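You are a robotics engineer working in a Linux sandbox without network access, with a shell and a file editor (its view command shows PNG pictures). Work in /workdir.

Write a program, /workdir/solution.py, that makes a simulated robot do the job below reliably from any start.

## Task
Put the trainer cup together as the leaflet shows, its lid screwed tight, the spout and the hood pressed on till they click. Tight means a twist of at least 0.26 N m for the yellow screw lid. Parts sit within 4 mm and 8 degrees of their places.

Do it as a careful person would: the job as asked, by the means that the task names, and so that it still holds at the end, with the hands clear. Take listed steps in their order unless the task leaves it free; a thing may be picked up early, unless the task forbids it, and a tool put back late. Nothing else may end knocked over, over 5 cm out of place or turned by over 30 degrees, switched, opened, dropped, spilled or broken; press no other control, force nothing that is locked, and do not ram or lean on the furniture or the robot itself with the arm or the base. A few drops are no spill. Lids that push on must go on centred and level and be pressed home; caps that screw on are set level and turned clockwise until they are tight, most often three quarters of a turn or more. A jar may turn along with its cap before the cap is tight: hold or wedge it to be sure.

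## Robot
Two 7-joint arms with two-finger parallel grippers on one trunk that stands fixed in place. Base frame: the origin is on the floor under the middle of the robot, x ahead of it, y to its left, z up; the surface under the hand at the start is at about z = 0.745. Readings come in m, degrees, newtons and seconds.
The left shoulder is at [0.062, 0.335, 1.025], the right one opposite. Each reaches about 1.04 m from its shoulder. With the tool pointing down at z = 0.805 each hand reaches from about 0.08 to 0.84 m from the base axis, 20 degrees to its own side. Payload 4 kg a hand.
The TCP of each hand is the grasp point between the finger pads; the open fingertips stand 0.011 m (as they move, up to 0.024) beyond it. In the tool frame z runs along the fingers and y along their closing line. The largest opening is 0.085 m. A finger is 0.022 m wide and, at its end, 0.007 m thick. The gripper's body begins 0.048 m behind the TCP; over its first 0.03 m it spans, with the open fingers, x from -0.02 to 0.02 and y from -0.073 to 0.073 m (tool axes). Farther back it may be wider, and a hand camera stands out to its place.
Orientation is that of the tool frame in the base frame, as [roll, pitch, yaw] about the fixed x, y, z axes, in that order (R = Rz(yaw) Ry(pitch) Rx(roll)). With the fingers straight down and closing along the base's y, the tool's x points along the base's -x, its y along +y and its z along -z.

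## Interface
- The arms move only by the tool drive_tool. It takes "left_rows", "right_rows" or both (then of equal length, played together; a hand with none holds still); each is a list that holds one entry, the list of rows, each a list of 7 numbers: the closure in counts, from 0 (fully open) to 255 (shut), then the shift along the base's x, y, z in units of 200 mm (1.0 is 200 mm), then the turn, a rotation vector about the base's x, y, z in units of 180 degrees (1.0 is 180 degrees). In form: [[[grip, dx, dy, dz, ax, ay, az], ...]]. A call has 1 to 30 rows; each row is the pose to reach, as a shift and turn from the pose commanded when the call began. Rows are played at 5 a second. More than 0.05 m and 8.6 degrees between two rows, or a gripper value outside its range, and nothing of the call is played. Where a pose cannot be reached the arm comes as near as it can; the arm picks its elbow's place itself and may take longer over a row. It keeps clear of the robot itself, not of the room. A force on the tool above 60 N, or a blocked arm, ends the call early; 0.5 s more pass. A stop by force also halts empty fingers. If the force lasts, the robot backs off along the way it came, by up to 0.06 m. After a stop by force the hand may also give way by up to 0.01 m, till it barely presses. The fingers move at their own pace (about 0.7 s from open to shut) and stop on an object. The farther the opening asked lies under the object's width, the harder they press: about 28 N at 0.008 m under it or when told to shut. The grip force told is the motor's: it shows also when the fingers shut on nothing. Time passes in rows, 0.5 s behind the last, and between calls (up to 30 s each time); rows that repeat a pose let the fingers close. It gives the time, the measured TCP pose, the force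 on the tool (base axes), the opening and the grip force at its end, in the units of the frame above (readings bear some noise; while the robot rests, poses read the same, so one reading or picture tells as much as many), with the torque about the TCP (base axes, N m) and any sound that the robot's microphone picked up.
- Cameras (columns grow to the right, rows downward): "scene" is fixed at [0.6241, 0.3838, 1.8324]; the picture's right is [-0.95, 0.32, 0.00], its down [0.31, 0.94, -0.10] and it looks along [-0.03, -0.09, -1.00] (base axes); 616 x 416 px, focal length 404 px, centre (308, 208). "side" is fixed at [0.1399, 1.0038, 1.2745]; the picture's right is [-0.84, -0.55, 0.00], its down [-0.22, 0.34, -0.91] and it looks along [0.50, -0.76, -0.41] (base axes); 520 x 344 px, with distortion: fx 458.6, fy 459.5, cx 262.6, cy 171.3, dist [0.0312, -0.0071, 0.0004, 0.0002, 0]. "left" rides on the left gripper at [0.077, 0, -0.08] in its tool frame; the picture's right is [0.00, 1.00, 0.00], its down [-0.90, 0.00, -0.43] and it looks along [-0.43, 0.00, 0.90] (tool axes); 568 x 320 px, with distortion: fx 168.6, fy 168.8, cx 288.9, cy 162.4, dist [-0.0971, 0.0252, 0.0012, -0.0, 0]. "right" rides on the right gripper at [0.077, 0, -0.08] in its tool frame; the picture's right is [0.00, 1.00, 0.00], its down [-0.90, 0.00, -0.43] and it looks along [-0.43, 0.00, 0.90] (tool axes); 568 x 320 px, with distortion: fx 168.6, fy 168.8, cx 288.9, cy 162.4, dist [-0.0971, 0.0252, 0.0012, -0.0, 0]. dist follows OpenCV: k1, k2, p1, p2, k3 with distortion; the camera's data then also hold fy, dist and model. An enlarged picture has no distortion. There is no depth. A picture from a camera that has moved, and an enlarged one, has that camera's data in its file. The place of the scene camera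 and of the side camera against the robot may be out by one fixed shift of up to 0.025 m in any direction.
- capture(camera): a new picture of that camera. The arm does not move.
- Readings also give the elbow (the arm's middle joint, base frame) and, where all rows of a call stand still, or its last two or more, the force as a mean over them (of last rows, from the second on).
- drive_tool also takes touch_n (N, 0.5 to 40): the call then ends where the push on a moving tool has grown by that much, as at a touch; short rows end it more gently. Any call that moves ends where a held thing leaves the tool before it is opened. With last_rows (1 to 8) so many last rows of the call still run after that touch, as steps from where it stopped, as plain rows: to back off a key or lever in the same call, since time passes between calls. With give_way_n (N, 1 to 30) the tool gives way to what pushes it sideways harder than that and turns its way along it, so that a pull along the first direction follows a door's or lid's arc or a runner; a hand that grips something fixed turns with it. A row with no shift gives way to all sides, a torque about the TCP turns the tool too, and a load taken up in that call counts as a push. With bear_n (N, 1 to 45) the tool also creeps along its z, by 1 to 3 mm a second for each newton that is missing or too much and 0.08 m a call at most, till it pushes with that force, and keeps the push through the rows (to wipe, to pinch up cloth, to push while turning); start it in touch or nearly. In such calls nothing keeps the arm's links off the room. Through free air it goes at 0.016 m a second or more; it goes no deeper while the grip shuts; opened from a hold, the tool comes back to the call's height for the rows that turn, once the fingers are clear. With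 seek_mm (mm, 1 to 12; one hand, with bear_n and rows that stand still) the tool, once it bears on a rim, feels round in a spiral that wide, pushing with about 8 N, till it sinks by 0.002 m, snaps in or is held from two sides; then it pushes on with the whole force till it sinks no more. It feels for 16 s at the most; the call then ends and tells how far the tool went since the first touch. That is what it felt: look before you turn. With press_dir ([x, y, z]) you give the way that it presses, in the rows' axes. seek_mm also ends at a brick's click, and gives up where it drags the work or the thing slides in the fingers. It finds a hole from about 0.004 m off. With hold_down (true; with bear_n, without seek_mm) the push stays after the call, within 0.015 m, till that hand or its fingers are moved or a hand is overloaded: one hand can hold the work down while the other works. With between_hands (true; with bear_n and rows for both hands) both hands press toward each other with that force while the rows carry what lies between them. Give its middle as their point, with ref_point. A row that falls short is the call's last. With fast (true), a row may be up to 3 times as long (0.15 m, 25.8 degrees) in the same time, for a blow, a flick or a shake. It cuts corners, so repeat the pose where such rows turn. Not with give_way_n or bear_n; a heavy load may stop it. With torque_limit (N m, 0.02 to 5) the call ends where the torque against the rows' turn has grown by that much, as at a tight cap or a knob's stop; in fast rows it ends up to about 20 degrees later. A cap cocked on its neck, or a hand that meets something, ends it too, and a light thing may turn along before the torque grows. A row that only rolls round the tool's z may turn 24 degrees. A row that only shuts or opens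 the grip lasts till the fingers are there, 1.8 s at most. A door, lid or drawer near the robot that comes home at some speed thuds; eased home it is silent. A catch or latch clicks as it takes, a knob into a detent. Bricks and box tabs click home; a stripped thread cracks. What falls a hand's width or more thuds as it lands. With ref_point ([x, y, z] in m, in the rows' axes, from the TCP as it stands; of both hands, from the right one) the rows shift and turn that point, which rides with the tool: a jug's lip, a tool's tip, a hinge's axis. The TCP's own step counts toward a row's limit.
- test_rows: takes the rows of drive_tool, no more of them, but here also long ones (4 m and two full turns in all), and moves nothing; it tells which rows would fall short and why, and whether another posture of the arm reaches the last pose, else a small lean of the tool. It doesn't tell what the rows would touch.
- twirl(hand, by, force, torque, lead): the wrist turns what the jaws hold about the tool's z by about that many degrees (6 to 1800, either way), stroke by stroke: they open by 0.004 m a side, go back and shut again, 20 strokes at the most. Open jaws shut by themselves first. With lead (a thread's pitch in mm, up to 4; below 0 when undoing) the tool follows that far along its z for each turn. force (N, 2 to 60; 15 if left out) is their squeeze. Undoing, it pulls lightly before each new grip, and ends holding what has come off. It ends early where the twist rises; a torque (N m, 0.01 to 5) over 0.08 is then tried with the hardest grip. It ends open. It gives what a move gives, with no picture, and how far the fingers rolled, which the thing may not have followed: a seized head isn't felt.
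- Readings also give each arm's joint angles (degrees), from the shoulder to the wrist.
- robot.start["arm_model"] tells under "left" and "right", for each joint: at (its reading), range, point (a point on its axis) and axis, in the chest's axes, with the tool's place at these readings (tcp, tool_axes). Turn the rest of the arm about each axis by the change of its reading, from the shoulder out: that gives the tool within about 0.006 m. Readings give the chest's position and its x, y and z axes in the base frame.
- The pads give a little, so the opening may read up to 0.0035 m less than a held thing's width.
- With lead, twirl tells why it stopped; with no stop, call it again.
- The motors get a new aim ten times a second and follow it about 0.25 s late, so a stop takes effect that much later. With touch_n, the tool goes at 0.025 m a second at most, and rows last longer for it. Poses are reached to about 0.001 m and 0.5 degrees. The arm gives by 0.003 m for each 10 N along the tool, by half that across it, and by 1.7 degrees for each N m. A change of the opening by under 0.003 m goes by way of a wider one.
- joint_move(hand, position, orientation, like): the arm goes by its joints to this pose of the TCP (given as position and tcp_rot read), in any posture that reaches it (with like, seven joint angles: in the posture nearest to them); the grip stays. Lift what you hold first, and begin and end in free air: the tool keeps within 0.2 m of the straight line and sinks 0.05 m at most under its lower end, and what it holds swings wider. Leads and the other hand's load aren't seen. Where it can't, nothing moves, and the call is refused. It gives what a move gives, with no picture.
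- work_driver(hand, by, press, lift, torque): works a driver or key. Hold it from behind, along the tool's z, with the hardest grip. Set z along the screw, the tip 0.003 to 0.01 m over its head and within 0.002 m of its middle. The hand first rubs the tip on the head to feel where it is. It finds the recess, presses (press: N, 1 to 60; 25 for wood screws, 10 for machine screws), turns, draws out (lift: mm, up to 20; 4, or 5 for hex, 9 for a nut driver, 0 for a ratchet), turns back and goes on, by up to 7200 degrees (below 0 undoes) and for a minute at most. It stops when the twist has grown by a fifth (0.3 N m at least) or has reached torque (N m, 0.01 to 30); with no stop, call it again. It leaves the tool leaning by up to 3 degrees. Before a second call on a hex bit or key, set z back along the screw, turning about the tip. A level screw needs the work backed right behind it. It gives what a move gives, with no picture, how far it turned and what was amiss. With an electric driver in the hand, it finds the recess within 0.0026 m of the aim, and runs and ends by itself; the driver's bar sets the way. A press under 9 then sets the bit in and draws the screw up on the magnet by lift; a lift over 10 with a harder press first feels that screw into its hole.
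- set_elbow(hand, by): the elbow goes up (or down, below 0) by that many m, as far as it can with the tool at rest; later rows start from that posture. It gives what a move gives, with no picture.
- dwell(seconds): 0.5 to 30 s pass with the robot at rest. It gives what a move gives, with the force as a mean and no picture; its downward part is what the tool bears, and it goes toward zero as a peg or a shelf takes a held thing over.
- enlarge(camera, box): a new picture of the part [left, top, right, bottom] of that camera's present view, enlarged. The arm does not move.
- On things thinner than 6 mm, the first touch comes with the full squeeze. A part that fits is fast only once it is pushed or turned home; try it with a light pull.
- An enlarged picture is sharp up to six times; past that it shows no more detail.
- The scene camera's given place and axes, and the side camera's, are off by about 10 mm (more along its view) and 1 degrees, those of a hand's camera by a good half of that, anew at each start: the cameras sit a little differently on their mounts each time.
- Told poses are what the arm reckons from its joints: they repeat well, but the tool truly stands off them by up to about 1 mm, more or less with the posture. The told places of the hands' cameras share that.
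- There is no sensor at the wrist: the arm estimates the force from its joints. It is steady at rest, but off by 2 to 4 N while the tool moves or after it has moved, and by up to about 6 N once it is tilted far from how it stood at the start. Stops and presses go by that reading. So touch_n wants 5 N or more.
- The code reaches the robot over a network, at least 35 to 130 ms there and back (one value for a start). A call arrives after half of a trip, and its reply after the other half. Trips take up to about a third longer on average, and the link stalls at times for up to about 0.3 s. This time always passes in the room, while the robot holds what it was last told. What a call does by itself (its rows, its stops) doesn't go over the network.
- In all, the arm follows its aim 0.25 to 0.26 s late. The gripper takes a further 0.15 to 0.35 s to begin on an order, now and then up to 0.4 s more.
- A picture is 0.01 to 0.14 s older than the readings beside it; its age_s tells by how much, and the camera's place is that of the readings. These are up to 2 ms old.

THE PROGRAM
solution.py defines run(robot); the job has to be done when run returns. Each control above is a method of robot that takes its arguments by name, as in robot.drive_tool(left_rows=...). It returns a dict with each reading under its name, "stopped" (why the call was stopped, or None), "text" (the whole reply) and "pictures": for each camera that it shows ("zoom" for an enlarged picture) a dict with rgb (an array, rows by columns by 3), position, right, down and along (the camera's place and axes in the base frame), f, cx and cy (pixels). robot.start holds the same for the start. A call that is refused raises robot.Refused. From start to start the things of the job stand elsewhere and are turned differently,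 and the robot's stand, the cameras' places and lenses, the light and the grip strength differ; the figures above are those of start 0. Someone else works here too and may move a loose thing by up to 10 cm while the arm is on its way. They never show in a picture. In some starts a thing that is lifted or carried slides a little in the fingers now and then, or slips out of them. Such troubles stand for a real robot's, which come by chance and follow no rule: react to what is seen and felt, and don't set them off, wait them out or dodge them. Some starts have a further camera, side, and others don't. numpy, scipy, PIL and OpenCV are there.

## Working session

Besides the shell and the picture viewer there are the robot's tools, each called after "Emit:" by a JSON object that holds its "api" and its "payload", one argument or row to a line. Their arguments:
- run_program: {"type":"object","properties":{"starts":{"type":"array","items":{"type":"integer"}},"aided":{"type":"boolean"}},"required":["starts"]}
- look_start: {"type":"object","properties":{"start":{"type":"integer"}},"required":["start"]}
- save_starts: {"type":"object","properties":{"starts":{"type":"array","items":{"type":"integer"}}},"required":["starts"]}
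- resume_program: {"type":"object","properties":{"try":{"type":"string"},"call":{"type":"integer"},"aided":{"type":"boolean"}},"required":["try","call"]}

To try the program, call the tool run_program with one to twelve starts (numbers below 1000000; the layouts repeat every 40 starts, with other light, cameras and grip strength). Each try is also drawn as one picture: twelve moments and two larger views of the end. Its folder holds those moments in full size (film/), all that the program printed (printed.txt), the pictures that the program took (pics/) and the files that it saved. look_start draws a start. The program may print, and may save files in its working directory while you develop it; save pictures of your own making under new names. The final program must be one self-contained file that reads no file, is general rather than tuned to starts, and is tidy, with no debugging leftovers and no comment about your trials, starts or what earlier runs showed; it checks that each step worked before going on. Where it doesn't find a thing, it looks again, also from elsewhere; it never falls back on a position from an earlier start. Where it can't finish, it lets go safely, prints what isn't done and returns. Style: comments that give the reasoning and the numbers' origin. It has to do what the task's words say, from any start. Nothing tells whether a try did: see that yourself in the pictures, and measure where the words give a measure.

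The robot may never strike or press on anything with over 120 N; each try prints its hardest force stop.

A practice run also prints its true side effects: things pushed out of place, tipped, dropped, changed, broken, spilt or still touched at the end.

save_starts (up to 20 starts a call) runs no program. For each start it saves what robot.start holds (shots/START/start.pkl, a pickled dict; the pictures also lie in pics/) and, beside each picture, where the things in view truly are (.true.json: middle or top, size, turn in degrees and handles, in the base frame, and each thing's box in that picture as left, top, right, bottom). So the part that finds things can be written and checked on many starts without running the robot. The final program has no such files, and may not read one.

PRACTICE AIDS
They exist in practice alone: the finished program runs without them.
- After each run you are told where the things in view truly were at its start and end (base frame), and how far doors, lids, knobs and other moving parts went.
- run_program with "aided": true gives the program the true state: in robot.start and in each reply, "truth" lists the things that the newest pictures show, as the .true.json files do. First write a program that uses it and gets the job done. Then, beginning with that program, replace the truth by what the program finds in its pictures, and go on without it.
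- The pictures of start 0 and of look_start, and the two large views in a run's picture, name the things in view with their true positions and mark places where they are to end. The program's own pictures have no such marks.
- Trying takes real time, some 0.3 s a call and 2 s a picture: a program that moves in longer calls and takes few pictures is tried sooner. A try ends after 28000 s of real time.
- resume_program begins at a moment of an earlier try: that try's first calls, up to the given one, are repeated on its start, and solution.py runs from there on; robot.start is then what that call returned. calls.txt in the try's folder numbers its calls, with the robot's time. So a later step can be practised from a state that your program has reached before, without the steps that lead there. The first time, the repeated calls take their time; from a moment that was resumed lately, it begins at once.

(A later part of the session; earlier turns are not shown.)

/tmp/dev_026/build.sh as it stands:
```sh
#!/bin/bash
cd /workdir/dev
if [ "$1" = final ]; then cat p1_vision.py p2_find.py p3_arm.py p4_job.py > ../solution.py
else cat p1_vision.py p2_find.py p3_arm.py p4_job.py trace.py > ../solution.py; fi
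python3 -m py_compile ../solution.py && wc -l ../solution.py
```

```bash
cd /workdir && wc -l dev/p*.py && cat dev/build.sh && cat dev/p1_vision.py
```

```text
  470 dev/p1_vision.py
  131 dev/p2_find.py
  299 dev/p3_arm.py
  868 dev/p4_job.py
 1768 total
#!/bin/bash
# build.sh | build.sh final | build.sh drop "PARTS expr" NEAR SEED
cd /workdir/dev
if [ "$1" = final ]; then cat p1_vision.py p2_find.py p3_arm.py p4_job.py > ../solution.py
else cat p1_vision.py p2_find.py p3_arm.py p4_job.py trace.py > ../solution.py; fi
if [ "$1" = drop ]; then sed -e "s/@PARTS@/$2/" -e "s/@NEAR@/$3/" -e "s/@SEED@/$4/" drop.py >> ../solution.py; fi
python3 -m py_compile ../solution.py && wc -l ../solution.py
"""Puts the trainer cup together as its leaflet shows.

The left hand stands the cup on a free patch of the table and brings it the handle ring, the
basket, the straw, the seal, the lid, the spout and the hood. The right hand's camera watches
from the side, and the right hand holds the cup while the lid is screwed on. All places come
from laying the parts' known outlines on the hand cameras' pictures.

Lengths are in m unless they are marked as mm, and angles in degrees. A "share" is how much of
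an outline lies on edges in a picture: most of it in a true fit, and under half by chance.
"""
from itertools import product

import cv2
import numpy as np
from scipy.spatial import ConvexHull
from scipy.spatial.transform import Rotation

MM = 0.001
TABLE = 0.745                       # height of the table top, from the robot's description
TRAY, RIM = 4 * MM, 12 * MM         # a tray's floor and rim, as measured above the table
UP = np.array([0.0, 0.0, 1.0])


class Trouble(Exception):
    """A step that did not work."""


# ---------------------------------------------------------------- poses (4 x 4 matrices)

def pose(position=(0, 0, 0), axes=np.eye(3)):
    T = np.eye(4)
    T[:3, :3], T[:3, 3] = axes, position
    return T


def turn(vector):
    """Rotation matrix of a rotation vector in degrees."""
    return cv2.Rodrigues(np.radians(np.asarray(vector, float)))[0]


def turn_vector(axes):
    return Rotation.from_matrix(axes).as_rotvec(degrees=True)


def moved(T, shift=(0, 0, 0), vector=(0, 0, 0), about=None):
    """T turned about a point (its origin, if none is given) and shifted, in the outer axes."""
    R, about = turn(vector), T[:3, 3] if about is None else about
    return pose(about + R @ (T[:3, 3] - about) + shift, R @ T[:3, :3])


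def carry(T, points):
    return np.asarray(points) @ T[:3, :3].T + T[:3, 3]


def inverse(T):
    return pose(-T[:3, :3].T @ T[:3, 3], T[:3, :3].T)


def distance(a, b):
    """Between two places, as seen from above."""
    return float(np.hypot(a[0] - b[0], a[1] - b[1]))


def heading(vector):
    return np.degrees(np.arctan2(vector[1], vector[0]))


def wrap(angle, period=360):
    return (angle + period / 2) % period - period / 2


def lean(T):
    """Degrees between a thing's axis and the vertical."""
    return np.degrees(np.arccos(np.clip(T[2, 2], -1, 1)))


def righting(T):
    """The rotation vector that stands a thing's axis upright by the shortest way."""
    axis = np.cross(T[:3, 2], UP)
    return axis / max(np.linalg.norm(axis), 1e-9) * lean(T)


def tool_axes(bearing, tilt=0.0):
    """Fingers down with the camera toward `bearing`, then swung out that way by `tilt`."""
    return turn([0, 0, bearing]) @ turn([0, -tilt, 0]) @ np.diag([1.0, -1.0, -1.0])


class Body:
    """Anything with a pose, in the base frame or in that of the body that carries it."""

    def __init__(self):
        self.pose, self.carrier, self.pivot = np.eye(4), None, np.zeros(3)

    def place(self):
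        return self.pose if self.carrier is None else self.carrier.place() @ self.pose

    def position(self):
        return self.place()[:3, 3]

    def put(self, T, carrier=None):
        self.pose, self.carrier = T if carrier is None else inverse(carrier.place()) @ T, carrier


# ---------------------------------------------------------------- the parts

def circles(*profile):
    """Points on coaxial circles, each given as (radius, height) in mm."""
    a = np.linspace(0, 2 * np.pi, 60, endpoint=False)
    return np.vstack([np.c_[r * np.cos(a), r * np.sin(a), np.full_like(a, z)] for r, z in profile]) * MM


def faces(points):
    """The planes (outward normal, offset) round a convex piece."""
    return np.unique(ConvexHull(points).equations.round(5), axis=0)


def handles(*outline):
    """One stretch of both handles: an (x, z) outline in mm, 16 mm wide."""
    return [np.array([(side * x, y, z) for x, z in outline for y in (-8, 8)]) * MM for side in (1, -1)]


class Part(Body):
    """A part as convex pieces about its z axis, with its foot at z = 0.

    colour  a polygon round its colour (see View.chroma), or None if it has none
    grip    its width where it is held, and how high above its foot the fingertips end (mm)
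    seat    the height of its foot above the table once it is in its place (mm)
    bore    the two ends of a hole, as far as one can see into it
    share   the least share that shows it to be there, seen from above
    """

    def __init__(self, name, colour, pieces, grip, seat, bore=(), share=0.5):
        super().__init__()
        self.name, self.pieces, self.bore, self.seat, self.share = name, pieces, list(bore), seat * MM, share
        self.width, self.tips = np.array(grip) * MM
        self.points, self.faces = np.vstack(pieces), [faces(piece) for piece in pieces]
        self.height = self.points[:, 2].max()
        self.radius = np.hypot(*self.points[:, :2].T).max()
        self.size = np.hypot(self.radius, self.height / 2)      # of the ball round its middle
        self.pivot = UP * (self.tips + 4 * MM)
        self.known, self.lost = False, False    # it has been seen; it has gone from where it was
        self.colour = None
        if colour:      # as a table over chromas from -4 to 4, in steps of 0.01
            self.colour = cv2.fillPoly(np.zeros((800, 800), np.uint8), [np.int32(np.add(colour, 4) * 100)], 1)

    def middle(self):
        return carry(self.place(), UP * self.height / 2)

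    def lowest(self):
        return carry(self.place(), self.points)[:, 2].min()

    def fallen(self):
        return lean(self.place()) > 25      # more than a tray's rim can tip it


# The shapes are measured on enlarged side pictures of the parts. The seats follow from them: the
# ring lies on the cup's shoulder, the basket's flange on its neck, the straw's collar on the
# basket's floor, the seal on the flange, the lid on the seal, the spout and the hood on the lid.
# Each colour spans the part from its pale sheen to its deep shade, and stops short of the wood's.
# The grips keep the fingertips above whatever the part sinks into. From above, the cup's glossy
# side mirrors the room, so that half of its outline may have no colour.
CUP = Part("cup", [(-.16, -.06), (-2.5, -.25), (-2.5, -1.5), (-.16, -1.5)],
           [circles((28.2, 0), (29, 1), (29, 84), (28, 85)), circles((24, 85), (24, 108))],
           (48.5, 91), 0, share=0.35)
RING = Part("handle ring", [(.32, .13), (.38, .4), (.45, .75), (.47, 3), (1.3, 3), (1.3, .8), (.8, .25)],
            [circles((30, 48.5), (30, 56.3)),
             *handles((29, 48.6), (29, 56), (48.4, 56), (44, 48.6)),
             *handles((48.4, 56), (44, 48.6), (52.5, 40.5), (60, 44.4)),
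             *handles((52.5, 40.5), (60, 44.4), (60, 8.5), (52.5, 9.5)),
             *handles((60, 8.5), (52.5, 9.5), (46, 4.6), (46, 0), (54, 0))],
            (60, 46), 36.3, [circles((25.2, 48.5)), circles((25.2, 56.3))])
BASKET = Part("fruit basket", [(-.06, .25), (-.7, .4), (-1.8, 1), (-1.8, 3), (-.06, 3)],
              [circles((17.5, 0), (19, 1.5), (19, 54.3)), circles((24, 54.3), (24, 62.3), (23.3, 63))],
              (48, 54), 53.7)
STRAW = Part("straw", None, [circles((4.2, 0), (5.6, 2), (5.6, 122), (3.6, 129)), circles((12, 51), (12, 55))],
             (11.2, 113), 7.5, [circles((3.6, 129))] * 2)
SEAL = Part("seal ring", [(.2, .03), (.24, -.17), (1.3, -.85), (2.3, -.85), (2.3, .8), (1.2, .55), (.8, .2), (.5, .1)],
            [circles((15.3, 0), (16.3, 1), (16.3, 5.8)), circles((23.8, 5.8), (23.8, 12))],
            (48, 6.2), 111, [circles((13, 0)), circles((13, 12))])
LID = Part("screw lid", [(-.02, .5), (.15, .5), (.24, .95), (.29, 1.35), (.38, 1.6), (.38, 3.5), (-.02, 3.5)],
           [circles((29.3, 0), (29.3, 31.3), (28.6, 32)), circles((23.7, 32), (23.7, 38)),
            circles((10.4, 38), (10.4, 44))],
           (58.6, 15), 95)
SPOUT = Part("spout", [(-.3, -.04), (-3, -.15), (-3, .9), (-1.2, .7), (-.7, .38), (-.3, .15)],
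             [circles((14.35, 0), (14.35, 14), (5.6, 19)), circles((5.6, 19), (5.3, 36))],
             (11, 20.5), 127)
HOOD = Part("hood", [(0, -.15), (.3, -.16), (.5, -.25), (1.4, -.75), (1.4, -1.8), (0, -1.8)],
            [circles((27, 0), (27, 31), (24.5, 39), (17, 44.5), (1, 46))],
            (54, 15), 127)
PARTS = [CUP, RING, BASKET, STRAW, SEAL, LID, SPOUT, HOOD]      # in the leaflet's order
SHEEN = 8 * MM                      # how wide the pale margin of a glossy part can be
WOOD = np.array([0.18, 0.27])       # the lit table's measured chroma, where white is (0, 0)


# ---------------------------------------------------------------- pictures

def sample(image, uv):
    uv = np.asarray(uv, np.float32)
    return cv2.remap(image, uv[..., 0], uv[..., 1], cv2.INTER_LINEAR, borderMode=cv2.BORDER_REPLICATE)


def grown(mask, pixels):
    disc = cv2.getStructuringElement(cv2.MORPH_ELLIPSE, (2 * pixels + 1,) * 2)
    return cv2.dilate(np.uint8(mask), disc) > 0


def hull(uv):
    """Indices of the convex hull's corners, its sides and their outward normals."""
    corners = cv2.convexHull(uv.astype(np.float32), returnPoints=False)[:, 0]
    sides = np.roll(uv[corners], -1, 0) - uv[corners]
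    normals = sides[:, ::-1] * (1, -1) / np.maximum(np.hypot(*sides.T), 1e-9)[:, None]
    return corners, sides, normals


def outside_by(uv, region):
    """Pixels by which points lie outside the convex hull of `region`; below 0 inside it."""
    corners, _, normals = hull(region)
    return (uv @ normals.T - (region[corners] * normals).sum(1)).max(1)


def hidden(points, eye, planes):
    """Whether the sight line to each point comes within 1 mm of the convex piece in those planes."""
    near, far = (np.dot(ends, planes[:, :3].T) + planes[:, 3] - MM for ends in (eye, points))
    crossing = near / np.where(near == far, 1e-9, near - far)
    return np.where(near >= far, crossing, 0).max(1) < np.where(near < far, crossing, 1).min(1, initial=1)


def level_grid(low, high, step, height):
    """Points of a level plane, x along the rows and y down the columns."""
    x, y = np.meshgrid(np.arange(low[0], high[0], step), np.arange(low[1], high[1], step))
    return np.dstack([x, y, np.full_like(x, height)])


def camera_pose(picture):
    axes = np.column_stack([picture[key] for key in ("right", "down", "along")])
    return pose(picture["position"], Rotation.from_matrix(axes).as_matrix())


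class Camera(Body):
    """A hand camera's errors: its true pose in the frame of the told one, and its colour cast."""

    def __init__(self):
        super().__init__()
        self.cast = np.zeros(2)

    def balance(self, views):
        """Takes the cast from the table, which fills about half of the views and is their warmest colour.

        Shade is left out: it is lit by the table itself, and so is warmer still.
        """
        colours = np.vstack([view.chroma()[view.lit(0.8)][::9] for view in views])
        wood = np.percentile(colours, 75, axis=0)
        for _ in range(4):      # all that is nearer to white than to the wood is left out
            wood = np.median(colours[(colours > wood - WOOD + 0.08).all(1)], 0)
        self.cast = self.cast + wood - WOOD
        for view in views:
            view.masks.clear()


class View:
    """One enlarged, and so undistorted, picture. `fingers` are blocks that may hide things."""

    def __init__(self, picture, camera, fingers):
        self.camera, self.told = camera, camera_pose(picture)
        self.fingers = [faces(block) for block in fingers]
        self.f, self.centre = picture["f"], np.array([picture["cx"], picture["cy"]]) - 0.5
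        self.rgb = cv2.GaussianBlur(picture["rgb"].astype(np.float32), (0, 0), 0.9)
        self.size = np.array(self.rgb.shape[1::-1])
        self.masks = {}

    def local(self, points):
        return carry(inverse(self.told @ self.camera.pose), points)

    def project(self, points):
        local = self.local(points)
        return local[..., :2] / np.maximum(local[..., 2:], 0.01) * self.f + self.centre

    def point_at(self, uv, height):
        """Where a pixel's ray meets the level plane at that height."""
        place = self.told @ self.camera.pose
        ray = place[:3, :3] @ np.append((np.asarray(uv) - self.centre) / self.f, 1)
        return place[:3, 3] + ray * (height - place[2, 3]) / min(ray[2], -1e-3)

    def shows(self, uv, border=0):
        return ((uv >= border) & (uv <= self.size - 1 - border)).all(-1)

    def at(self, image, points):
        """An image's values at a grid of points in the room; 0 beyond the picture."""
        uv = self.project(points)
        return sample(np.float32(image), uv) * self.shows(uv)

    def chroma(self, rgb=None):
        """log(R/G) and log(G/B): a colour that shade and exposure hardly change."""
        light = np.log(np.maximum(self.rgb if rgb is None else rgb, 0) + 8)     # 8 steadies the dark pixels
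        return (light[..., :2] - light[..., 1:] - self.camera.cast).astype(np.float32)

    def tinted(self, part, rgb):
        """Where the light has the part's colour. Below 28 of 255 the grain drowns all colour."""
        a, b = np.moveaxis(np.clip((self.chroma(rgb) + 4) * 100, 0, 799).astype(int), -1, 0)
        return (part.colour[b, a] > 0) & (rgb.max(-1) > 28)

    def mask(self, part):
        if part not in self.masks:
            self.masks[part] = np.float32(self.tinted(part, self.rgb))
        return self.masks[part]

    def lit(self, share=0.2):
        """Where there is that share of the full light. The black fingers have less than a fifth."""
        return self.rgb[..., 1] > share * np.percentile(self.rgb[..., 1], 75)

    def wood(self):
        """Where the table shows. The limits lie short of the cream tray's colour, and beyond that of shade."""
        a, b = np.moveaxis(cv2.blur(self.chroma(), (3, 3)) - WOOD, -1, 0)
        return (a > -0.07) & (a < 0.21) & (b > -0.12) & (b < 0.37) & self.lit()

    def silhouette(self, part, T):
        """The pixels that a part in that pose covers."""
        def filled(points):
            uv = np.int32(np.clip(self.project(carry(T, points)), -2e4, 2e4) * 8)
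            return cv2.fillConvexPoly(np.zeros(self.size[::-1], np.uint8), cv2.convexHull(uv), 1, shift=3) > 0
        first, *others = [filled(piece) for piece in part.pieces]
        solid = np.any([first, *others], 0)
        if part.bore:
            solid &= ~(filled(part.bore[0]) & filled(part.bore[1]))
        return solid | np.any(others, 0) if part is RING else solid

    def outline(self, part):
        """Points of the part's visible outline (in its own frame), their pixels and outward normals."""
        T = part.place()
        flat = [self.project(carry(T, piece)) for piece in part.pieces + part.bore]
        solid, bore = flat[:len(part.pieces)], flat[len(part.pieces):]
        found = []
        for i, (piece, uv) in enumerate(zip(part.pieces + part.bore, flat)):
            corners, sides, normals = hull(uv)
            ends = np.cumsum(np.hypot(*sides.T))
            along = np.linspace(0, ends[-1], int(np.clip(ends[-1] / 4, 12, 150)), endpoint=False)
            k = np.searchsorted(ends, along, "right")
            share = (1 - (ends[k] - along) / np.hypot(*sides[k].T))[:, None]
            points = piece[corners[k]] * (1 - share) + piece[np.roll(corners, -1)[k]] * share
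            pixels, normals = self.project(carry(T, points)), normals[k]
            keep = self.shows(pixels, 3)
            if i < len(solid):
                covers = solid[:i] + solid[i + 1:]
            else:
                normals, covers = -normals, solid[1:] if part is RING else []
                keep &= outside_by(pixels, bore[len(flat) - 1 - i]) < 0.1
            for region in covers:
                keep &= outside_by(pixels + normals, region) > 0.3
            found.append((points[keep], pixels[keep], normals[keep]))
        points, pixels, normals = (np.vstack(column) for column in zip(*found))
        sight = carry(T, points), (self.told @ self.camera.pose)[:3, 3]
        keep = ~np.any([hidden(*sight, planes) for planes in self.fingers], 0)
        for other in PARTS:
            if other.known and other is not part and self.overlap(part, other):
                local = [carry(inverse(other.place()), ends) for ends in sight]
                keep &= ~np.any([hidden(*local, planes) for planes in other.faces], 0)
        return points[keep], pixels[keep], normals[keep]

    def overlap(self, *parts):
        """Whether the balls round two parts overlap in the picture."""
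        a, b = (self.project(part.middle()) for part in parts)
        return distance(a, b) < 1.5 * sum(part.size / self.pixel(part) for part in parts)

    def pixel(self, part):
        """The size of a pixel at the part's distance."""
        return max(self.local(part.middle())[2], 0.03) / self.f

    def edges(self, part, pixels, normals, reach):
        """How far along each normal the part's true edge lies, and whether there is one.

        The colour picks the right edge; the steepest change of light then places it, which
        blur and the colour limits do not bias. Glossy plastic pales toward its outline, so the
        colour may end a little before the edge. The cup and the hood let light through, so
        their colour may show only once some share of the background is taken away.
        """
        if not len(pixels):
            return np.zeros(0), np.zeros(0, bool)
        fade = int(SHEEN / self.pixel(part)) + 1
        steps = np.arange(-reach - 3 - fade, reach + 4)
        at = pixels[:, None] + normals[:, None] * steps[:, None]
        light = sample(self.rgb, at[:, fade:])
        slope = np.linalg.norm(light[:, 2:] - light[:, :-2], axis=-1)
        score = slope[:, 2:-2] / (1 + (steps[fade + 3:-3] / reach) ** 2)
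        score = score * (slope[:, 2:-2] >= np.maximum(slope[:, 1:-3], slope[:, 3:-1]))
        if part.colour is not None:
            own = sample(self.mask(part), at)
            lately = np.maximum.accumulate(own + steps / fade, 1) - steps / fade
            through = np.any([self.tinted(part, light[:, :-6] - share * light[:, 6:]) for share in (0, .2, .4, .6)], 0)
            score = score * np.clip(np.maximum(through, lately[:, fade + 1:-5]) - own[:, fade + 6:], 0, 1)
        best = score.argmax(1)
        rows = np.arange(len(best))
        before, peak, after = (slope[rows, best + k] for k in (1, 2, 3))
        fraction = 0.5 * (after - before) / np.maximum(2 * peak - before - after, 1e-3)
        # Above the pictures' grain; with no colour to go by, above the wood's grain too.
        faint = 3 if part.colour is not None else 3 + 0.06 * light.mean((1, 2))
        return best - reach + np.clip(fraction, -1, 1), score[rows, best] > faint


def spread(shift=0.0, turns=0.0):
    """How far a pose may be off: along (mm) and about (degrees) its carrier's three axes."""
    return np.r_[np.broadcast_to(shift, 3) * MM, np.broadcast_to(turns, 3)]


def fit(sightings, unknown, reaches=(8, 4, 2, 1)):
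    """Moves the bodies in `unknown` (body: spread) till the outlines lie on the pictures' edges.

    A sighting is a view and a part. Edges are sought within each of `reaches` (mm) in turn.
    Returns, for each sighting, the share of its outline that fits.
    """
    starts = {body: body.pose for body in unknown}
    scales = np.concatenate(list(unknown.values()))
    free = np.flatnonzero(scales)

    def apply(x):
        change = np.zeros(len(scales))
        change[free] = x * scales[free]
        for (body, start), step in zip(starts.items(), change.reshape(-1, 6)):
            body.pose = moved(start, step[:3], step[3:], carry(start, body.pivot))

    def misses(x):
        apply(x)
        return [((view.project(carry(part.place(), points)) * normals).sum(1) - goal) / sigma
                for (view, part), (points, normals, goal, sigma) in zip(sightings, matches)]

    x = np.zeros(len(free))
    for reach in reaches:
        matches, counts, worth, scale = [], [], [], []
        for view, part in sightings:
            pixel = view.pixel(part)
            points, pixels, normals = view.outline(part)
            offset, seen = view.edges(part, pixels, normals, int(max(3, reach * MM / pixel)))
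            sigma = np.hypot(0.5, 0.15 * MM / pixel)    # an edge is good to half a pixel, a shape to 0.15 mm
            matches.append((points[seen], normals[seen], ((pixels * normals).sum(1) + offset)[seen], sigma))
            counts.append(len(points))
            worth += [30 / max(len(points), 30)] * seen.sum()   # neighbours err alike: 30 count at most
            scale += [max(1.5, 0.25 * reach * MM / pixel / sigma)] * seen.sum()
        miss = np.concatenate(misses(x))
        J = np.column_stack([np.concatenate(misses(x + step)) - miss for step in np.eye(len(x)) * 1e-3]) / 1e-3
        step = np.zeros(len(x))
        for loosen in (4, 3, 2, 1.5, 1, 1):             # stray edges lose their say bit by bit
            weight = np.array(worth) / (1 + ((miss + J @ step) / (np.array(scale) * loosen)) ** 2) ** 2
            step = -np.linalg.solve(J.T @ (J * weight[:, None]) + np.eye(len(x)), J.T @ (weight * miss) + x)
        x = x + step
        apply(x)
    return [np.sum(np.abs(miss) < 2.5) / max(count, 15) for miss, count in zip(misses(x), counts)]


# Ways a part may have slid in the fingers: along the tool's x and z (mm), and round its y (degrees).
SLIDES = sorted(((x, z, swing) for x in (0, 6, -6) for z in (0, 7, -7, 14) for swing in (0, 5, -5, 11, -11)
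                 if not (x and z)), key=np.linalg.norm)


def refit(sightings, unknown, part):
    """Fits from the believed poses and then, till the first three sightings agree, from slid ones.

    Returns their shares in the best fit.
    """
    before, best = {body: body.pose for body in unknown}, (-1, None, None)
    for (x, z, swing), reaches in [((0, 0, 0), (4, 2, 1))] + [(slide, (10, 6, 3, 1.5, 1)) for slide in SLIDES]:
        for body, T in before.items():
            body.pose = T
        part.pose = moved(part.pose, (x * MM, 0, z * MM), (0, swing, 0), carry(part.pose, part.pivot))
        shares = fit(sightings, unknown, reaches)[:3]
        if sum(shares) > best[0] + 0.1:         # a rival must be clearly better
            best = sum(shares), shares, {body: body.pose for body in unknown}
        if best[0] > 2.1 and min(best[1]) > 0.48:       # 0.7 each on average, and none at chance
            break
    for body, T in best[2].items():
        body.pose = T
    return best[1]
```

```bash
cd /workdir && cat dev/p2_find.py
```

```text
# ---------------------------------------------------------------- finding loose parts

# The lean at which each part lies on its side, from its shape.
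LYING = {CUP: 90, RING: 66, BASKET: 85, STRAW: 95, SEAL: 90, LID: 90, SPOUT: 111, HOOD: 90}


def table_spread(part):
    """A loose part stands on the table or a tray; the seal and the ring may lean on a tray's rim."""
    tilt = {SEAL: 8, RING: 2}.get(part, 0.2)
    return spread((15, 15, 0 if part is STRAW else 3), (tilt, tilt, 15 if part is RING else 0))


def ground(part, *heights):
    """Brings a loose part's lowest point to a height above the table, or to between two."""
    lowest = part.lowest() - TABLE
    part.pose = moved(part.pose, UP * (np.clip(lowest, min(heights), max(heights)) - lowest))


def resting(part, spot, tilt, yaw):
    """The pose of a part that lies with its middle over a spot."""
    axes = turn(UP * yaw) @ turn([tilt, 0, 0])
    foot = np.append(spot[:2] - axes[:2, 2] * part.height / 2, TABLE + TRAY / 2 - (part.points @ axes[2]).min())
    return pose(foot, axes)


def candidates(view, part, tilt):
    """Poses with that lean that best explain the patches of the part's colour.

    The limits on size and overlap are wide, as a part may be half hidden; `locate` sorts them out.
    """
    mask = view.mask(part) > 0
    gap = 2 + int(view.f * 0.05) * (part is RING)       # the ring's thin band may not show
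    count, labels = cv2.connectedComponents(np.uint8(grown(mask, gap)))
    labels *= mask
    yaws = range(0, 360, 12) if tilt % 180 else range(0, 180, 12) if part is RING else [0]
    found = []
    for label in np.flatnonzero(np.bincount(labels.ravel(), minlength=count)[1:] > 25) + 1:
        patch, overlaps = labels == label, []
        spot = view.point_at(np.argwhere(patch).mean(0)[::-1], TABLE + part.height / 2)
        for yaw in yaws:
            T = resting(part, spot, tilt, yaw)
            for _ in range(3):
                shape = view.silhouette(part, T)
                if not 0.3 < patch.sum() / max(shape.sum(), 1) < 2:
                    break
                T = moved(T, spot - view.point_at(np.argwhere(shape).mean(0)[::-1], spot[2]))
            else:
                overlaps.append(((shape & patch).sum() / (shape | patch).sum(), yaw, T))
        found += sorted(overlaps)[-3 if tilt % 180 else -1:]
    return [T for overlap, _, T in sorted(found, key=lambda choice: -choice[0])[:3] if overlap > 0.35]


def standing_straws(views):
    """The straw has no colour, but all views see its bore at one place: a dark dot in a light ring."""
    grid = level_grid((0.25, -0.3), (0.95, 0.9), 1.5 * MM, TABLE + TRAY + STRAW.height)     # all within reach
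    dots, seen = [], []
    for view in views:
        light = np.log(view.rgb.min(-1) + 8)
        ring = np.min([view.at(light, grid + step) for step in circles((4.8, 0))[::8]], 0)     # on the tube's wall
        dots.append(cv2.dilate(np.clip(ring - view.at(light, grid), 0, 0.5), np.ones((5, 5))))
        seen.append(view.shows(view.project(grid), 8))
    score = (np.sqrt(dots) * seen).sum(0) / np.maximum(np.sum(seen, 0), min(2, len(views)))
    score, found = cv2.blur(score, (5, 5)), []
    for _ in range(5):
        row, column = np.unravel_index(score.argmax(), score.shape)
        found.append(pose([*grid[row, column, :2], TABLE + TRAY]))
        cv2.circle(score, (int(column), int(row)), 8, 0, -1)
    return found


def lying_straws(view):
    """On its side the straw is a bar 11 mm wide, with more blue in it than the wood or tray beside it."""
    grid = level_grid((0.1, -0.3), (0.95, 0.9), 2 * MM, TABLE + 9 * MM)
    unseen = 9                      # above any log of a pixel's value
    blue = np.float32(np.where(view.shows(view.project(grid)), view.at(np.log(view.rgb[..., 2] + 8), grid), unseen))
    bars, offsets = [], np.mgrid[-30:31, -30:31][::-1].T.swapaxes(0, 1) * 2
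    for yaw in range(0, 180, 5):
        across, along = np.moveaxis(offsets @ turn(UP * yaw)[:2, :2], -1, 0)
        strips = [np.float32((np.abs(along) < 55) & (np.abs(across - aside) < 3)) for aside in (0, 10, -10)]
        middle, *sides = [cv2.filter2D(blue, -1, strip / strip.sum()) for strip in strips]
        bars.append(middle - np.maximum(*sides) - (cv2.dilate(blue, np.ones((15, 15))) == unseen))
    score, yaws, found = np.max(bars, 0), 5 * np.argmax(bars, 0), []
    for _ in range(3):
        row, column = np.unravel_index(score.argmax(), score.shape)
        found += [resting(STRAW, grid[row, column], LYING[STRAW], yaws[row, column] + end) for end in (0, 180)]
        cv2.circle(score, (int(column), int(row)), 20, -9, -1)
    return found


def in_sight(views, part):
    """The sightings with enough of the part's outline in them to judge by."""
    return [(view, part) for view in views
            if view.shows(view.project(part.middle()), 5) and len(view.outline(part)[0]) >= 15]


def guesses(part, views, any_way=False):
    """Rough poses of a part on the table: upright, or any way up that it can rest."""
    if part is STRAW:
        return standing_straws(views) + [T for view in views if any_way for T in lying_straws(view)]
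    tilts = (0, LYING[part], 180)[:2 if part is SPOUT else 3] if any_way else (0,)      # no spout stands on its tip
    return [T for view in views for tilt in tilts for T in candidates(view, part, tilt)]


def locate(part, views, poses, any_way=False, carrier=None):
    """Gives a part the one of these poses that fits the views best. Returns its share, or 0.

    The leaflet's drawings have the parts' colours too, but neither their outlines nor, taken
    to stand on the table, the same place in different views.
    """
    limits = spread((15, 15, 5), (10, 10, 15)) if any_way else table_spread(part)
    reaches = (12, 8, 4, 2, 1) if any_way else (4, 2, 1) if part is STRAW else (8, 4, 2)
    best = (0, part.pose, part.carrier)
    for T in poses:
        part.put(T, carrier)
        sightings = in_sight(views, part)
        if sightings:
            shares = fit(sightings, {part: limits}, reaches)
            # Chance edges fit up to half of the straw's outline, so it needs several good views.
            enough = len(shares) >= 3 and np.mean(shares) > 0.54 if part is STRAW else max(shares) > 0.5
            fitted = part.lowest()
            if carrier is None:
                ground(part, 0, RIM if part is STRAW and part.fallen() else TRAY)
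            # Upside down a part has much the same outline, but at another height: 0.02 off for each mm.
            doubt = 20 * max(abs(part.lowest() - fitted) - 2 * MM, 0) + 0.03 * part.fallen()
            share = np.mean(shares) - doubt * any_way
            if enough and share > best[0]:
                best = (share, part.pose, carrier)
    share, part.pose, part.carrier = best
    part.known = part.known or bool(share)
    return share
```

```bash
cd /workdir && cat dev/p3_arm.py
```

```text
# ---------------------------------------------------------------- the arms

OPEN = 0.0853                       # the opening at 0 counts; it falls evenly to nothing at 255
UPPER, FORE, WRIST = 0.421, 0.314, 0.31     # shoulder to elbow, to wrist, to TCP (arm model)
REACH = (0.26, 0.715)               # shoulder to wrist, with 2 cm to spare on both elbow limits
BENDS = np.array([100, 105, 160])   # degrees that the wrist's three joints take with ease
HIGH = 1.04                         # a TCP this high is over all things, and under the wall cabinet
TRUNK = 0.27                        # the wrist keeps this far from the robot's axis, to clear its trunk
TOUCH = 6                           # N; the force reading is off by up to 4 while the tool moves


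def fingertip(opening):
    """How far the fingertips stand beyond the TCP: 11 mm open, 24 shut, as they swing on links of 57 mm."""
    return 0.011 + np.sqrt(0.0567 ** 2 - (opening / 2 - 0.005) ** 2) - 0.0425


def block(spans, step):
    """Points that fill a box, given by its x, y and z spans in mm."""
    axes = [np.linspace(a, b, int(np.ceil(abs(b - a) / step)) + 1) for a, b in spans]
    return np.stack(np.meshgrid(*axes), -1).reshape(-1, 3) * MM


def finger_blocks(opening, step=99):
    """Pad, stiffener and link of each finger, in the tool frame, as the other hand's camera shows them."""
    w, e = opening / 2 / MM, fingertip(opening) / MM
    return [block((x, np.multiply(y, side), z), step) for side in (1, -1) for x, y, z in (
        ((-11, 11), (w, w + 7), (e - 38, e)), ((-8, 8), (w + 7, w + 13), (e - 45, e - 7)),
        ((-18, 18), (w, w + 31), (e - 62, e - 40)))]


# The gripper's body, its base, the camera, its housing and the wrist, each a few mm too large.
HAND = np.vstack([block(spans, 25) for spans in (
    ((-23, 23), (-78, 78), (-97, -47)), ((-60, 45), (-48, 48), (-180, -84)),
    ((45, 103), (-17, 17), (-120, -84)), ((45, 84), (-49, 49), (-175, -140)))]
    + [block(((-55, 55), (-55, 55), (-360, -200)), 55)])
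PALM = block(((-22, 22), (-45, 45), (-85, -47)), 99)    # what the hand's own camera sees of its body


def hand_points(opening):
    """Points all over the hand, in the tool frame."""
    return np.vstack([HAND, *finger_blocks(opening, 8)])


def column(points):
    """An upright cylinder round the points: x, y, radius, top. Obstacles are kept as these."""
    centre = (points.min(0) + points.max(0)) / 2
    return [*centre[:2], np.hypot(*(points - centre)[:, :2].T).max(), points[:, 2].max()]


def gaps(points, columns):
    """For each point and column: how far the point is beside it, and how far above it."""
    x, y, radius, top = np.reshape(columns, (-1, 4)).T
    return np.hypot(points[:, :1] - x, points[:, 1:2] - y) - radius, points[:, 2:] - top


def room(points, columns, most):
    """How far the points stay from the columns, up to `most`; below 0 if they are inside one."""
    return np.maximum(*gaps(points, columns)).min(initial=most)


def bearing_of(T):
    """The bearing of tool_axes, read from the closing line, which stays about level."""
    return wrap(heading(T[:3, 1]) + 90)


def joint_angles(axes):
    """Angles about z, y and z that make up a rotation, with the first of them near zero."""
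    a, b, c = Rotation.from_matrix(axes).as_euler("ZYZ", degrees=True)
    return [a, b, c] if abs(a) < 100 else [wrap(a + 180), -b, wrap(c + 180)]


class Arm(Body):
    """One arm. `pose` is where its TCP was measured, `goal` where it was last sent."""

    def __init__(self, robot, hand):
        super().__init__()
        self.robot, self.hand, self.camera = robot, hand, Camera()
        self.readings, self.clicked, self.other = {}, False, None
        self.closure, self.width = 0, 0             # what the fingers were told, and what they shut on
        self.note(robot.start)
        self.lens = robot.start["pictures"][hand]
        self.mount = inverse(self.pose) @ camera_pose(self.lens)
        self.shoulder = np.add(robot.start["chest position"], robot.start["arm_model"][hand]["point"][1])
        self.goal, self.bearing = self.pose, 0      # `bearing` counts on beyond half a turn

    def reading(self, name):
        return self.readings[f"{self.hand}_{name}"]

    def note(self, reply):
        """Takes in a reply's readings, if it has any."""
        if f"{self.hand}_position" in reply:
            self.readings = reply
            self.pose = pose(self.reading("position"),
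                             Rotation.from_euler("xyz", self.reading("tcp_rot"), degrees=True).as_matrix())

    def call(self, control, **arguments):
        """Every order to the robot goes through here, so that no reading and no click is missed."""
        reply = getattr(self.robot, control)(**arguments)
        self.note(reply)
        self.other.note(reply)
        self.clicked |= any(line.startswith("heard") and ("snap" in line or "click" in line)
                            for line in reply["text"].splitlines())
        return reply

    def aim(self, T):
        self.goal = T
        self.bearing += wrap(bearing_of(T) - self.bearing)

    def play(self, poses, **options):
        """Plays one row for each pose, in drive_tool's units. Returns why it stopped early, or None."""
        while poses:
            rows = []
            for T in poses[:30]:
                vector = turn_vector(T[:3, :3] @ self.goal[:3, :3].T)
                if np.linalg.norm(vector) > 155:        # a rotation vector flips over at 180
                    break
                rows.append([self.closure, *map(float, np.r_[(T - self.goal)[:3, 3] / 0.2, vector / 180])])
            reply = self.call("drive_tool", **{f"{self.hand}_rows": [rows]}, **options)
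            if reply["stopped"]:
                self.aim(self.pose)
                return reply["stopped"]
            self.aim(poses[len(rows) - 1])
            poses = poses[len(rows):]
            if "bear_n" in options:                     # the aim has crept on: 0.3 mm for each N
                sunk = self.pose[2, 3] - 0.3 * MM * options["bear_n"] - self.goal[2, 3]
                self.goal, poses = moved(self.goal, UP * sunk), [moved(T, UP * sunk) for T in poses]
        return None

    def drive(self, *targets, step=45 * MM, rest=0, **options):
        """Straight lines through the targets, then `rest` rows to settle. A row may take 50 mm and 8.6 degrees."""
        poses = []
        for target in targets:
            start = poses[-1] if poses else self.goal
            shift, vector = (target - start)[:3, 3], turn_vector(target[:3, :3] @ start[:3, :3].T)
            count = int(np.ceil(max(np.linalg.norm(shift) / step, np.linalg.norm(vector) / 8.4, 0.1)))
            poses += [moved(start, shift * k / count, vector * k / count) for k in range(1, count + 1)]
        return self.play(poses + poses[-1:] * rest, **options)

    def feel(self, target, rest=1, step=5 * MM):
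        """A slow drive that ends at a touch. Returns why it stopped early, or None."""
        return self.drive(target, step=step, rest=rest, touch_n=TOUCH)

    def move(self, *targets, **options):
        """A drive that nothing should stop."""
        stopped = self.drive(*targets, **options)
        if stopped:
            raise Trouble(f"the {self.hand} hand was {stopped}")
        if np.linalg.norm((self.pose - self.goal)[:3, 3]) > 0.012:      # more than its lag explains
            self.aim(self.pose)
            raise Trouble(f"the {self.hand} arm fell short")

    def unwound(self, T):
        """A pose's bearing within the last joint's range, whose middle lies straight out from the shoulder."""
        middle = heading(T[:3, 3] - self.shoulder)
        return middle + wrap(bearing_of(T) - middle)

    def axes_at(self, joints):
        """The tool's axes at these joint angles, by the robot's own model of the arm."""
        model = self.robot.start["arm_model"][self.hand]
        turns = [turn(np.multiply(axis, angle - at)) for axis, angle, at in zip(model["axis"], joints, model["at"])]
        return np.linalg.multi_dot(turns + [np.transpose(model["tool_axes"])])

    def swing(self, T, joints, halvings=3):
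        """Goes by the joints, high above the table, into the posture nearest to the one given."""
        try:
            reply = self.call("joint_move", hand=self.hand, position=T[:3, 3].tolist(), like=list(map(float, joints)),
                              orientation=Rotation.from_matrix(T[:3, :3]).as_euler("xyz", degrees=True).tolist())
        except self.robot.Refused:          # too much for one move, so it goes in two
            if not halvings:
                raise
            between = np.add(self.reading("joint angles"), joints) / 2
            self.swing(self.overhead(pose((self.pose + T)[:3, 3] / 2, self.axes_at(between))), between, halvings - 1)
            return self.swing(T, joints, halvings - 1)
        self.bearing = self.unwound(T)
        self.aim(self.pose)
        if reply["stopped"]:
            raise Trouble(f"the {self.hand} arm was {reply['stopped']}")

    def roll(self, angle):
        """Turns the upright hand about the vertical."""
        count = int(np.ceil(abs(angle) / 90 + 1e-6))
        self.move(*[moved(self.goal, vector=UP * angle * k / count) for k in range(1, count + 1)], rest=1)

    def set_fingers(self, opening, wait=True):
        self.closure = int(np.clip(round(255 * (1 - opening / OPEN)), 0, 255))
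        if wait:
            self.play([self.goal] * 2)

    def asked(self):
        """The opening that the fingers were told."""
        return OPEN * (1 - self.closure / 255)

    def load(self):
        return next((part for part in PARTS if part.carrier is self), None)

    def grasp(self, width):
        """Shuts the fingers on a thing that wide. False if they stop anywhere else."""
        self.width = width
        self.set_fingers(width - 10 * MM)           # 8 mm under the width is the full squeeze
        return self.holds()

    def holds(self):
        return abs(self.reading("opening") - self.width) < 3.5 * MM     # the pads give that much

    def shortfall(self, T):
        """The level shift that would bring a pose within the arm's reach."""
        arm = carry(T, -WRIST * UP) - self.shoulder
        level = np.hypot(*arm[:2])
        near, far = np.sqrt(np.maximum(np.square(REACH) - arm[2] ** 2, 0))
        return np.append(arm[:2] / level, 0) * (np.clip(level, near, far) - level)

    def posture(self, T, swivel=0):
        """The joint angles for a pose, with the elbow up or swung to the left by `swivel` degrees."""
        arm = carry(T, -WRIST * UP) - self.shoulder
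        way, span = arm / np.linalg.norm(arm), np.clip(np.linalg.norm(arm), *REACH)
        polar, raised, elbow = np.degrees(np.arccos([      # by the law of cosines
            way[2], (span ** 2 + UPPER ** 2 - FORE ** 2) / (2 * span * UPPER),
            (span ** 2 - UPPER ** 2 - FORE ** 2) / (2 * UPPER * FORE)]))
        upper = turn(-way * swivel) @ turn(UP * heading(arm)) @ turn([0, polar - raised + 1e-3, 0])
        wrist = (upper @ turn([0, elbow, 0])).T @ T[:3, :3] @ turn(UP * 180)
        return np.r_[np.multiply(joint_angles(upper), (-1, 1, 1)), elbow, joint_angles(wrist)]

    def strain(self, T, swivel=0):
        """By how many mm and degrees a pose lies beyond the arm's easy reach."""
        lengths = np.linalg.norm(self.shortfall(T)) + max(TRUNK - distance(carry(T, -WRIST * UP), (0, 0)), 0)
        return lengths / MM + np.maximum(np.abs(self.posture(T, swivel)[4:]) - BENDS, 0).sum()

    def reaches(self, *poses, swivel=0):
        return not any(self.strain(T, swivel) for T in poses)

    def overhead(self, T):
        """The nearest pose at the height where the arm can swing freely."""
        high = moved(T, UP * max(HIGH - T[2, 3], 0))
        return moved(high, self.shortfall(high) * 1.01)

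    def swivel_for(self, T, then):
        """The elbow's place that reaches two poses from overhead with the wrist least twisted, or None."""
        swivels = [swivel for swivel in (0, 25, 50, 75, -25) if self.reaches(self.overhead(T), T, then, swivel=swivel)]
        return min(swivels, key=lambda swivel: abs(self.posture(then, swivel)[4]) + abs(swivel) / 2, default=None)

    def route(self, target, columns, floor, bow=0):
        """Poses to the target, bowed out sideways, with the hand and its load above the floor and the columns."""
        load = self.load()
        points = np.vstack([hand_points(max(self.reading("opening"), self.asked()))]
                           + [carry(part.pose, part.points[::3]) for part in [load] if part])
        swing, shift = self.unwound(target) - self.bearing, (target - self.goal)[:3, 3]
        length = distance(shift, (0, 0))
        tip = turn_vector(turn([0, 0, -swing]) @ target[:3, :3] @ self.goal[:3, :3].T)
        step, margin, slope = (0.018, 0.012, 2) if load else (0.04, 0.02, 1)    # a load keeps low, in short steps
        count = int(np.ceil(max(length / step, np.hypot(swing, np.linalg.norm(tip)) / 8, 1)))
        way, heights = [], []
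        for t in np.linspace(0, 1, count + 1):
            aside = np.cross(UP, shift) * bow * np.sin(np.pi * t)
            T = moved(moved(self.goal, shift * t + aside, tip * t), vector=UP * swing * t)
            way.append(moved(T, self.shortfall(T)))
            beside, above = gaps(carry(way[-1], points), columns)
            lowest = min(carry(T, points)[:, 2].min() - floor, above[beside < margin + 0.01].min(initial=1))
            heights.append(T[2, 3] + margin - lowest)
        heights[0], heights[-1] = max(heights[0], self.goal[2, 3]), max(heights[-1], target[2, 3])
        if not load:                                    # an empty hand rises and sinks only once
            heights = np.minimum(np.maximum.accumulate(heights), np.maximum.accumulate(heights[::-1])[::-1])
        run = np.linspace(0, length, count + 1)
        heights = (heights - slope * np.abs(run - run[:, None])).max(1)
        way = [moved(T, UP * (height - T[2, 3])) for T, height in zip(way, heights)]
        return [moved(T, self.shortfall(T)) for T in way + [target]]

    def travel(self, target, columns, floor, rest=2):
        """A load goes slowly, low, and round things rather than over them, so that a slip does little harm."""
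        def risk(way):      # the length of the way, weighted by its height; never toward the table's edge
            x, y, z = np.transpose([T[:3, 3] for T in way])
            over_edge = x.min() < min(x[0], x[-1]) - 0.01
            return np.hypot(np.diff(x), np.diff(y)) @ (z[1:] - z.min() + 0.04) + over_edge
        if self.load():
            ways = [self.route(target, columns, floor, bow) for bow in np.linspace(-0.4, 0.4, 9)]
            self.move(*min(ways, key=risk), step=0.024, rest=rest)
        else:
            self.move(*self.route(target, columns, floor), rest=rest)

    def look(self, centre=None, radius=None):
        """A view of a ball, or of all that the camera sees. The arm must be at rest and free."""
        size = np.array(self.lens["rgb"].shape[1::-1])
        box = np.r_[0, 0, size]
        if centre is not None:
            local = carry(inverse(self.pose @ self.mount @ self.camera.pose), centre)
            local = local + np.vstack([np.eye(3)[:2], -np.eye(3)[:2]]) * radius
            flat = np.clip(local[:, :2] / np.maximum(local[:, 2:], 0.01), -1.6, 1.6)
            square = (flat ** 2).sum(1, keepdims=True)
            k1, k2 = self.lens["dist"][:2]          # the box is cut from the distorted picture
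            uv = flat * (1 + k1 * square + k2 * square ** 2) * self.lens["f"] + (self.lens["cx"], self.lens["cy"])
            half = size * np.clip((np.ptp(uv, axis=0) / size).max(), 1 / 6, 1) / 2      # sharp up to six times
            middle = np.clip((uv.min(0) + uv.max(0)) / 2, half, size - half)
            box = np.r_[middle - half, middle + half]
        picture = self.call("enlarge", camera=self.hand, box=[int(v) for v in box])["pictures"]["zoom"]
        self.pose = camera_pose(picture) @ inverse(self.mount)      # steadier than the TCP's reading
        fingers = [carry(arm.pose, points) for arm in (self, self.other)
                   for points in finger_blocks(arm.reading("opening")) + [PALM]]
        return View(picture, self.camera, fingers)
```

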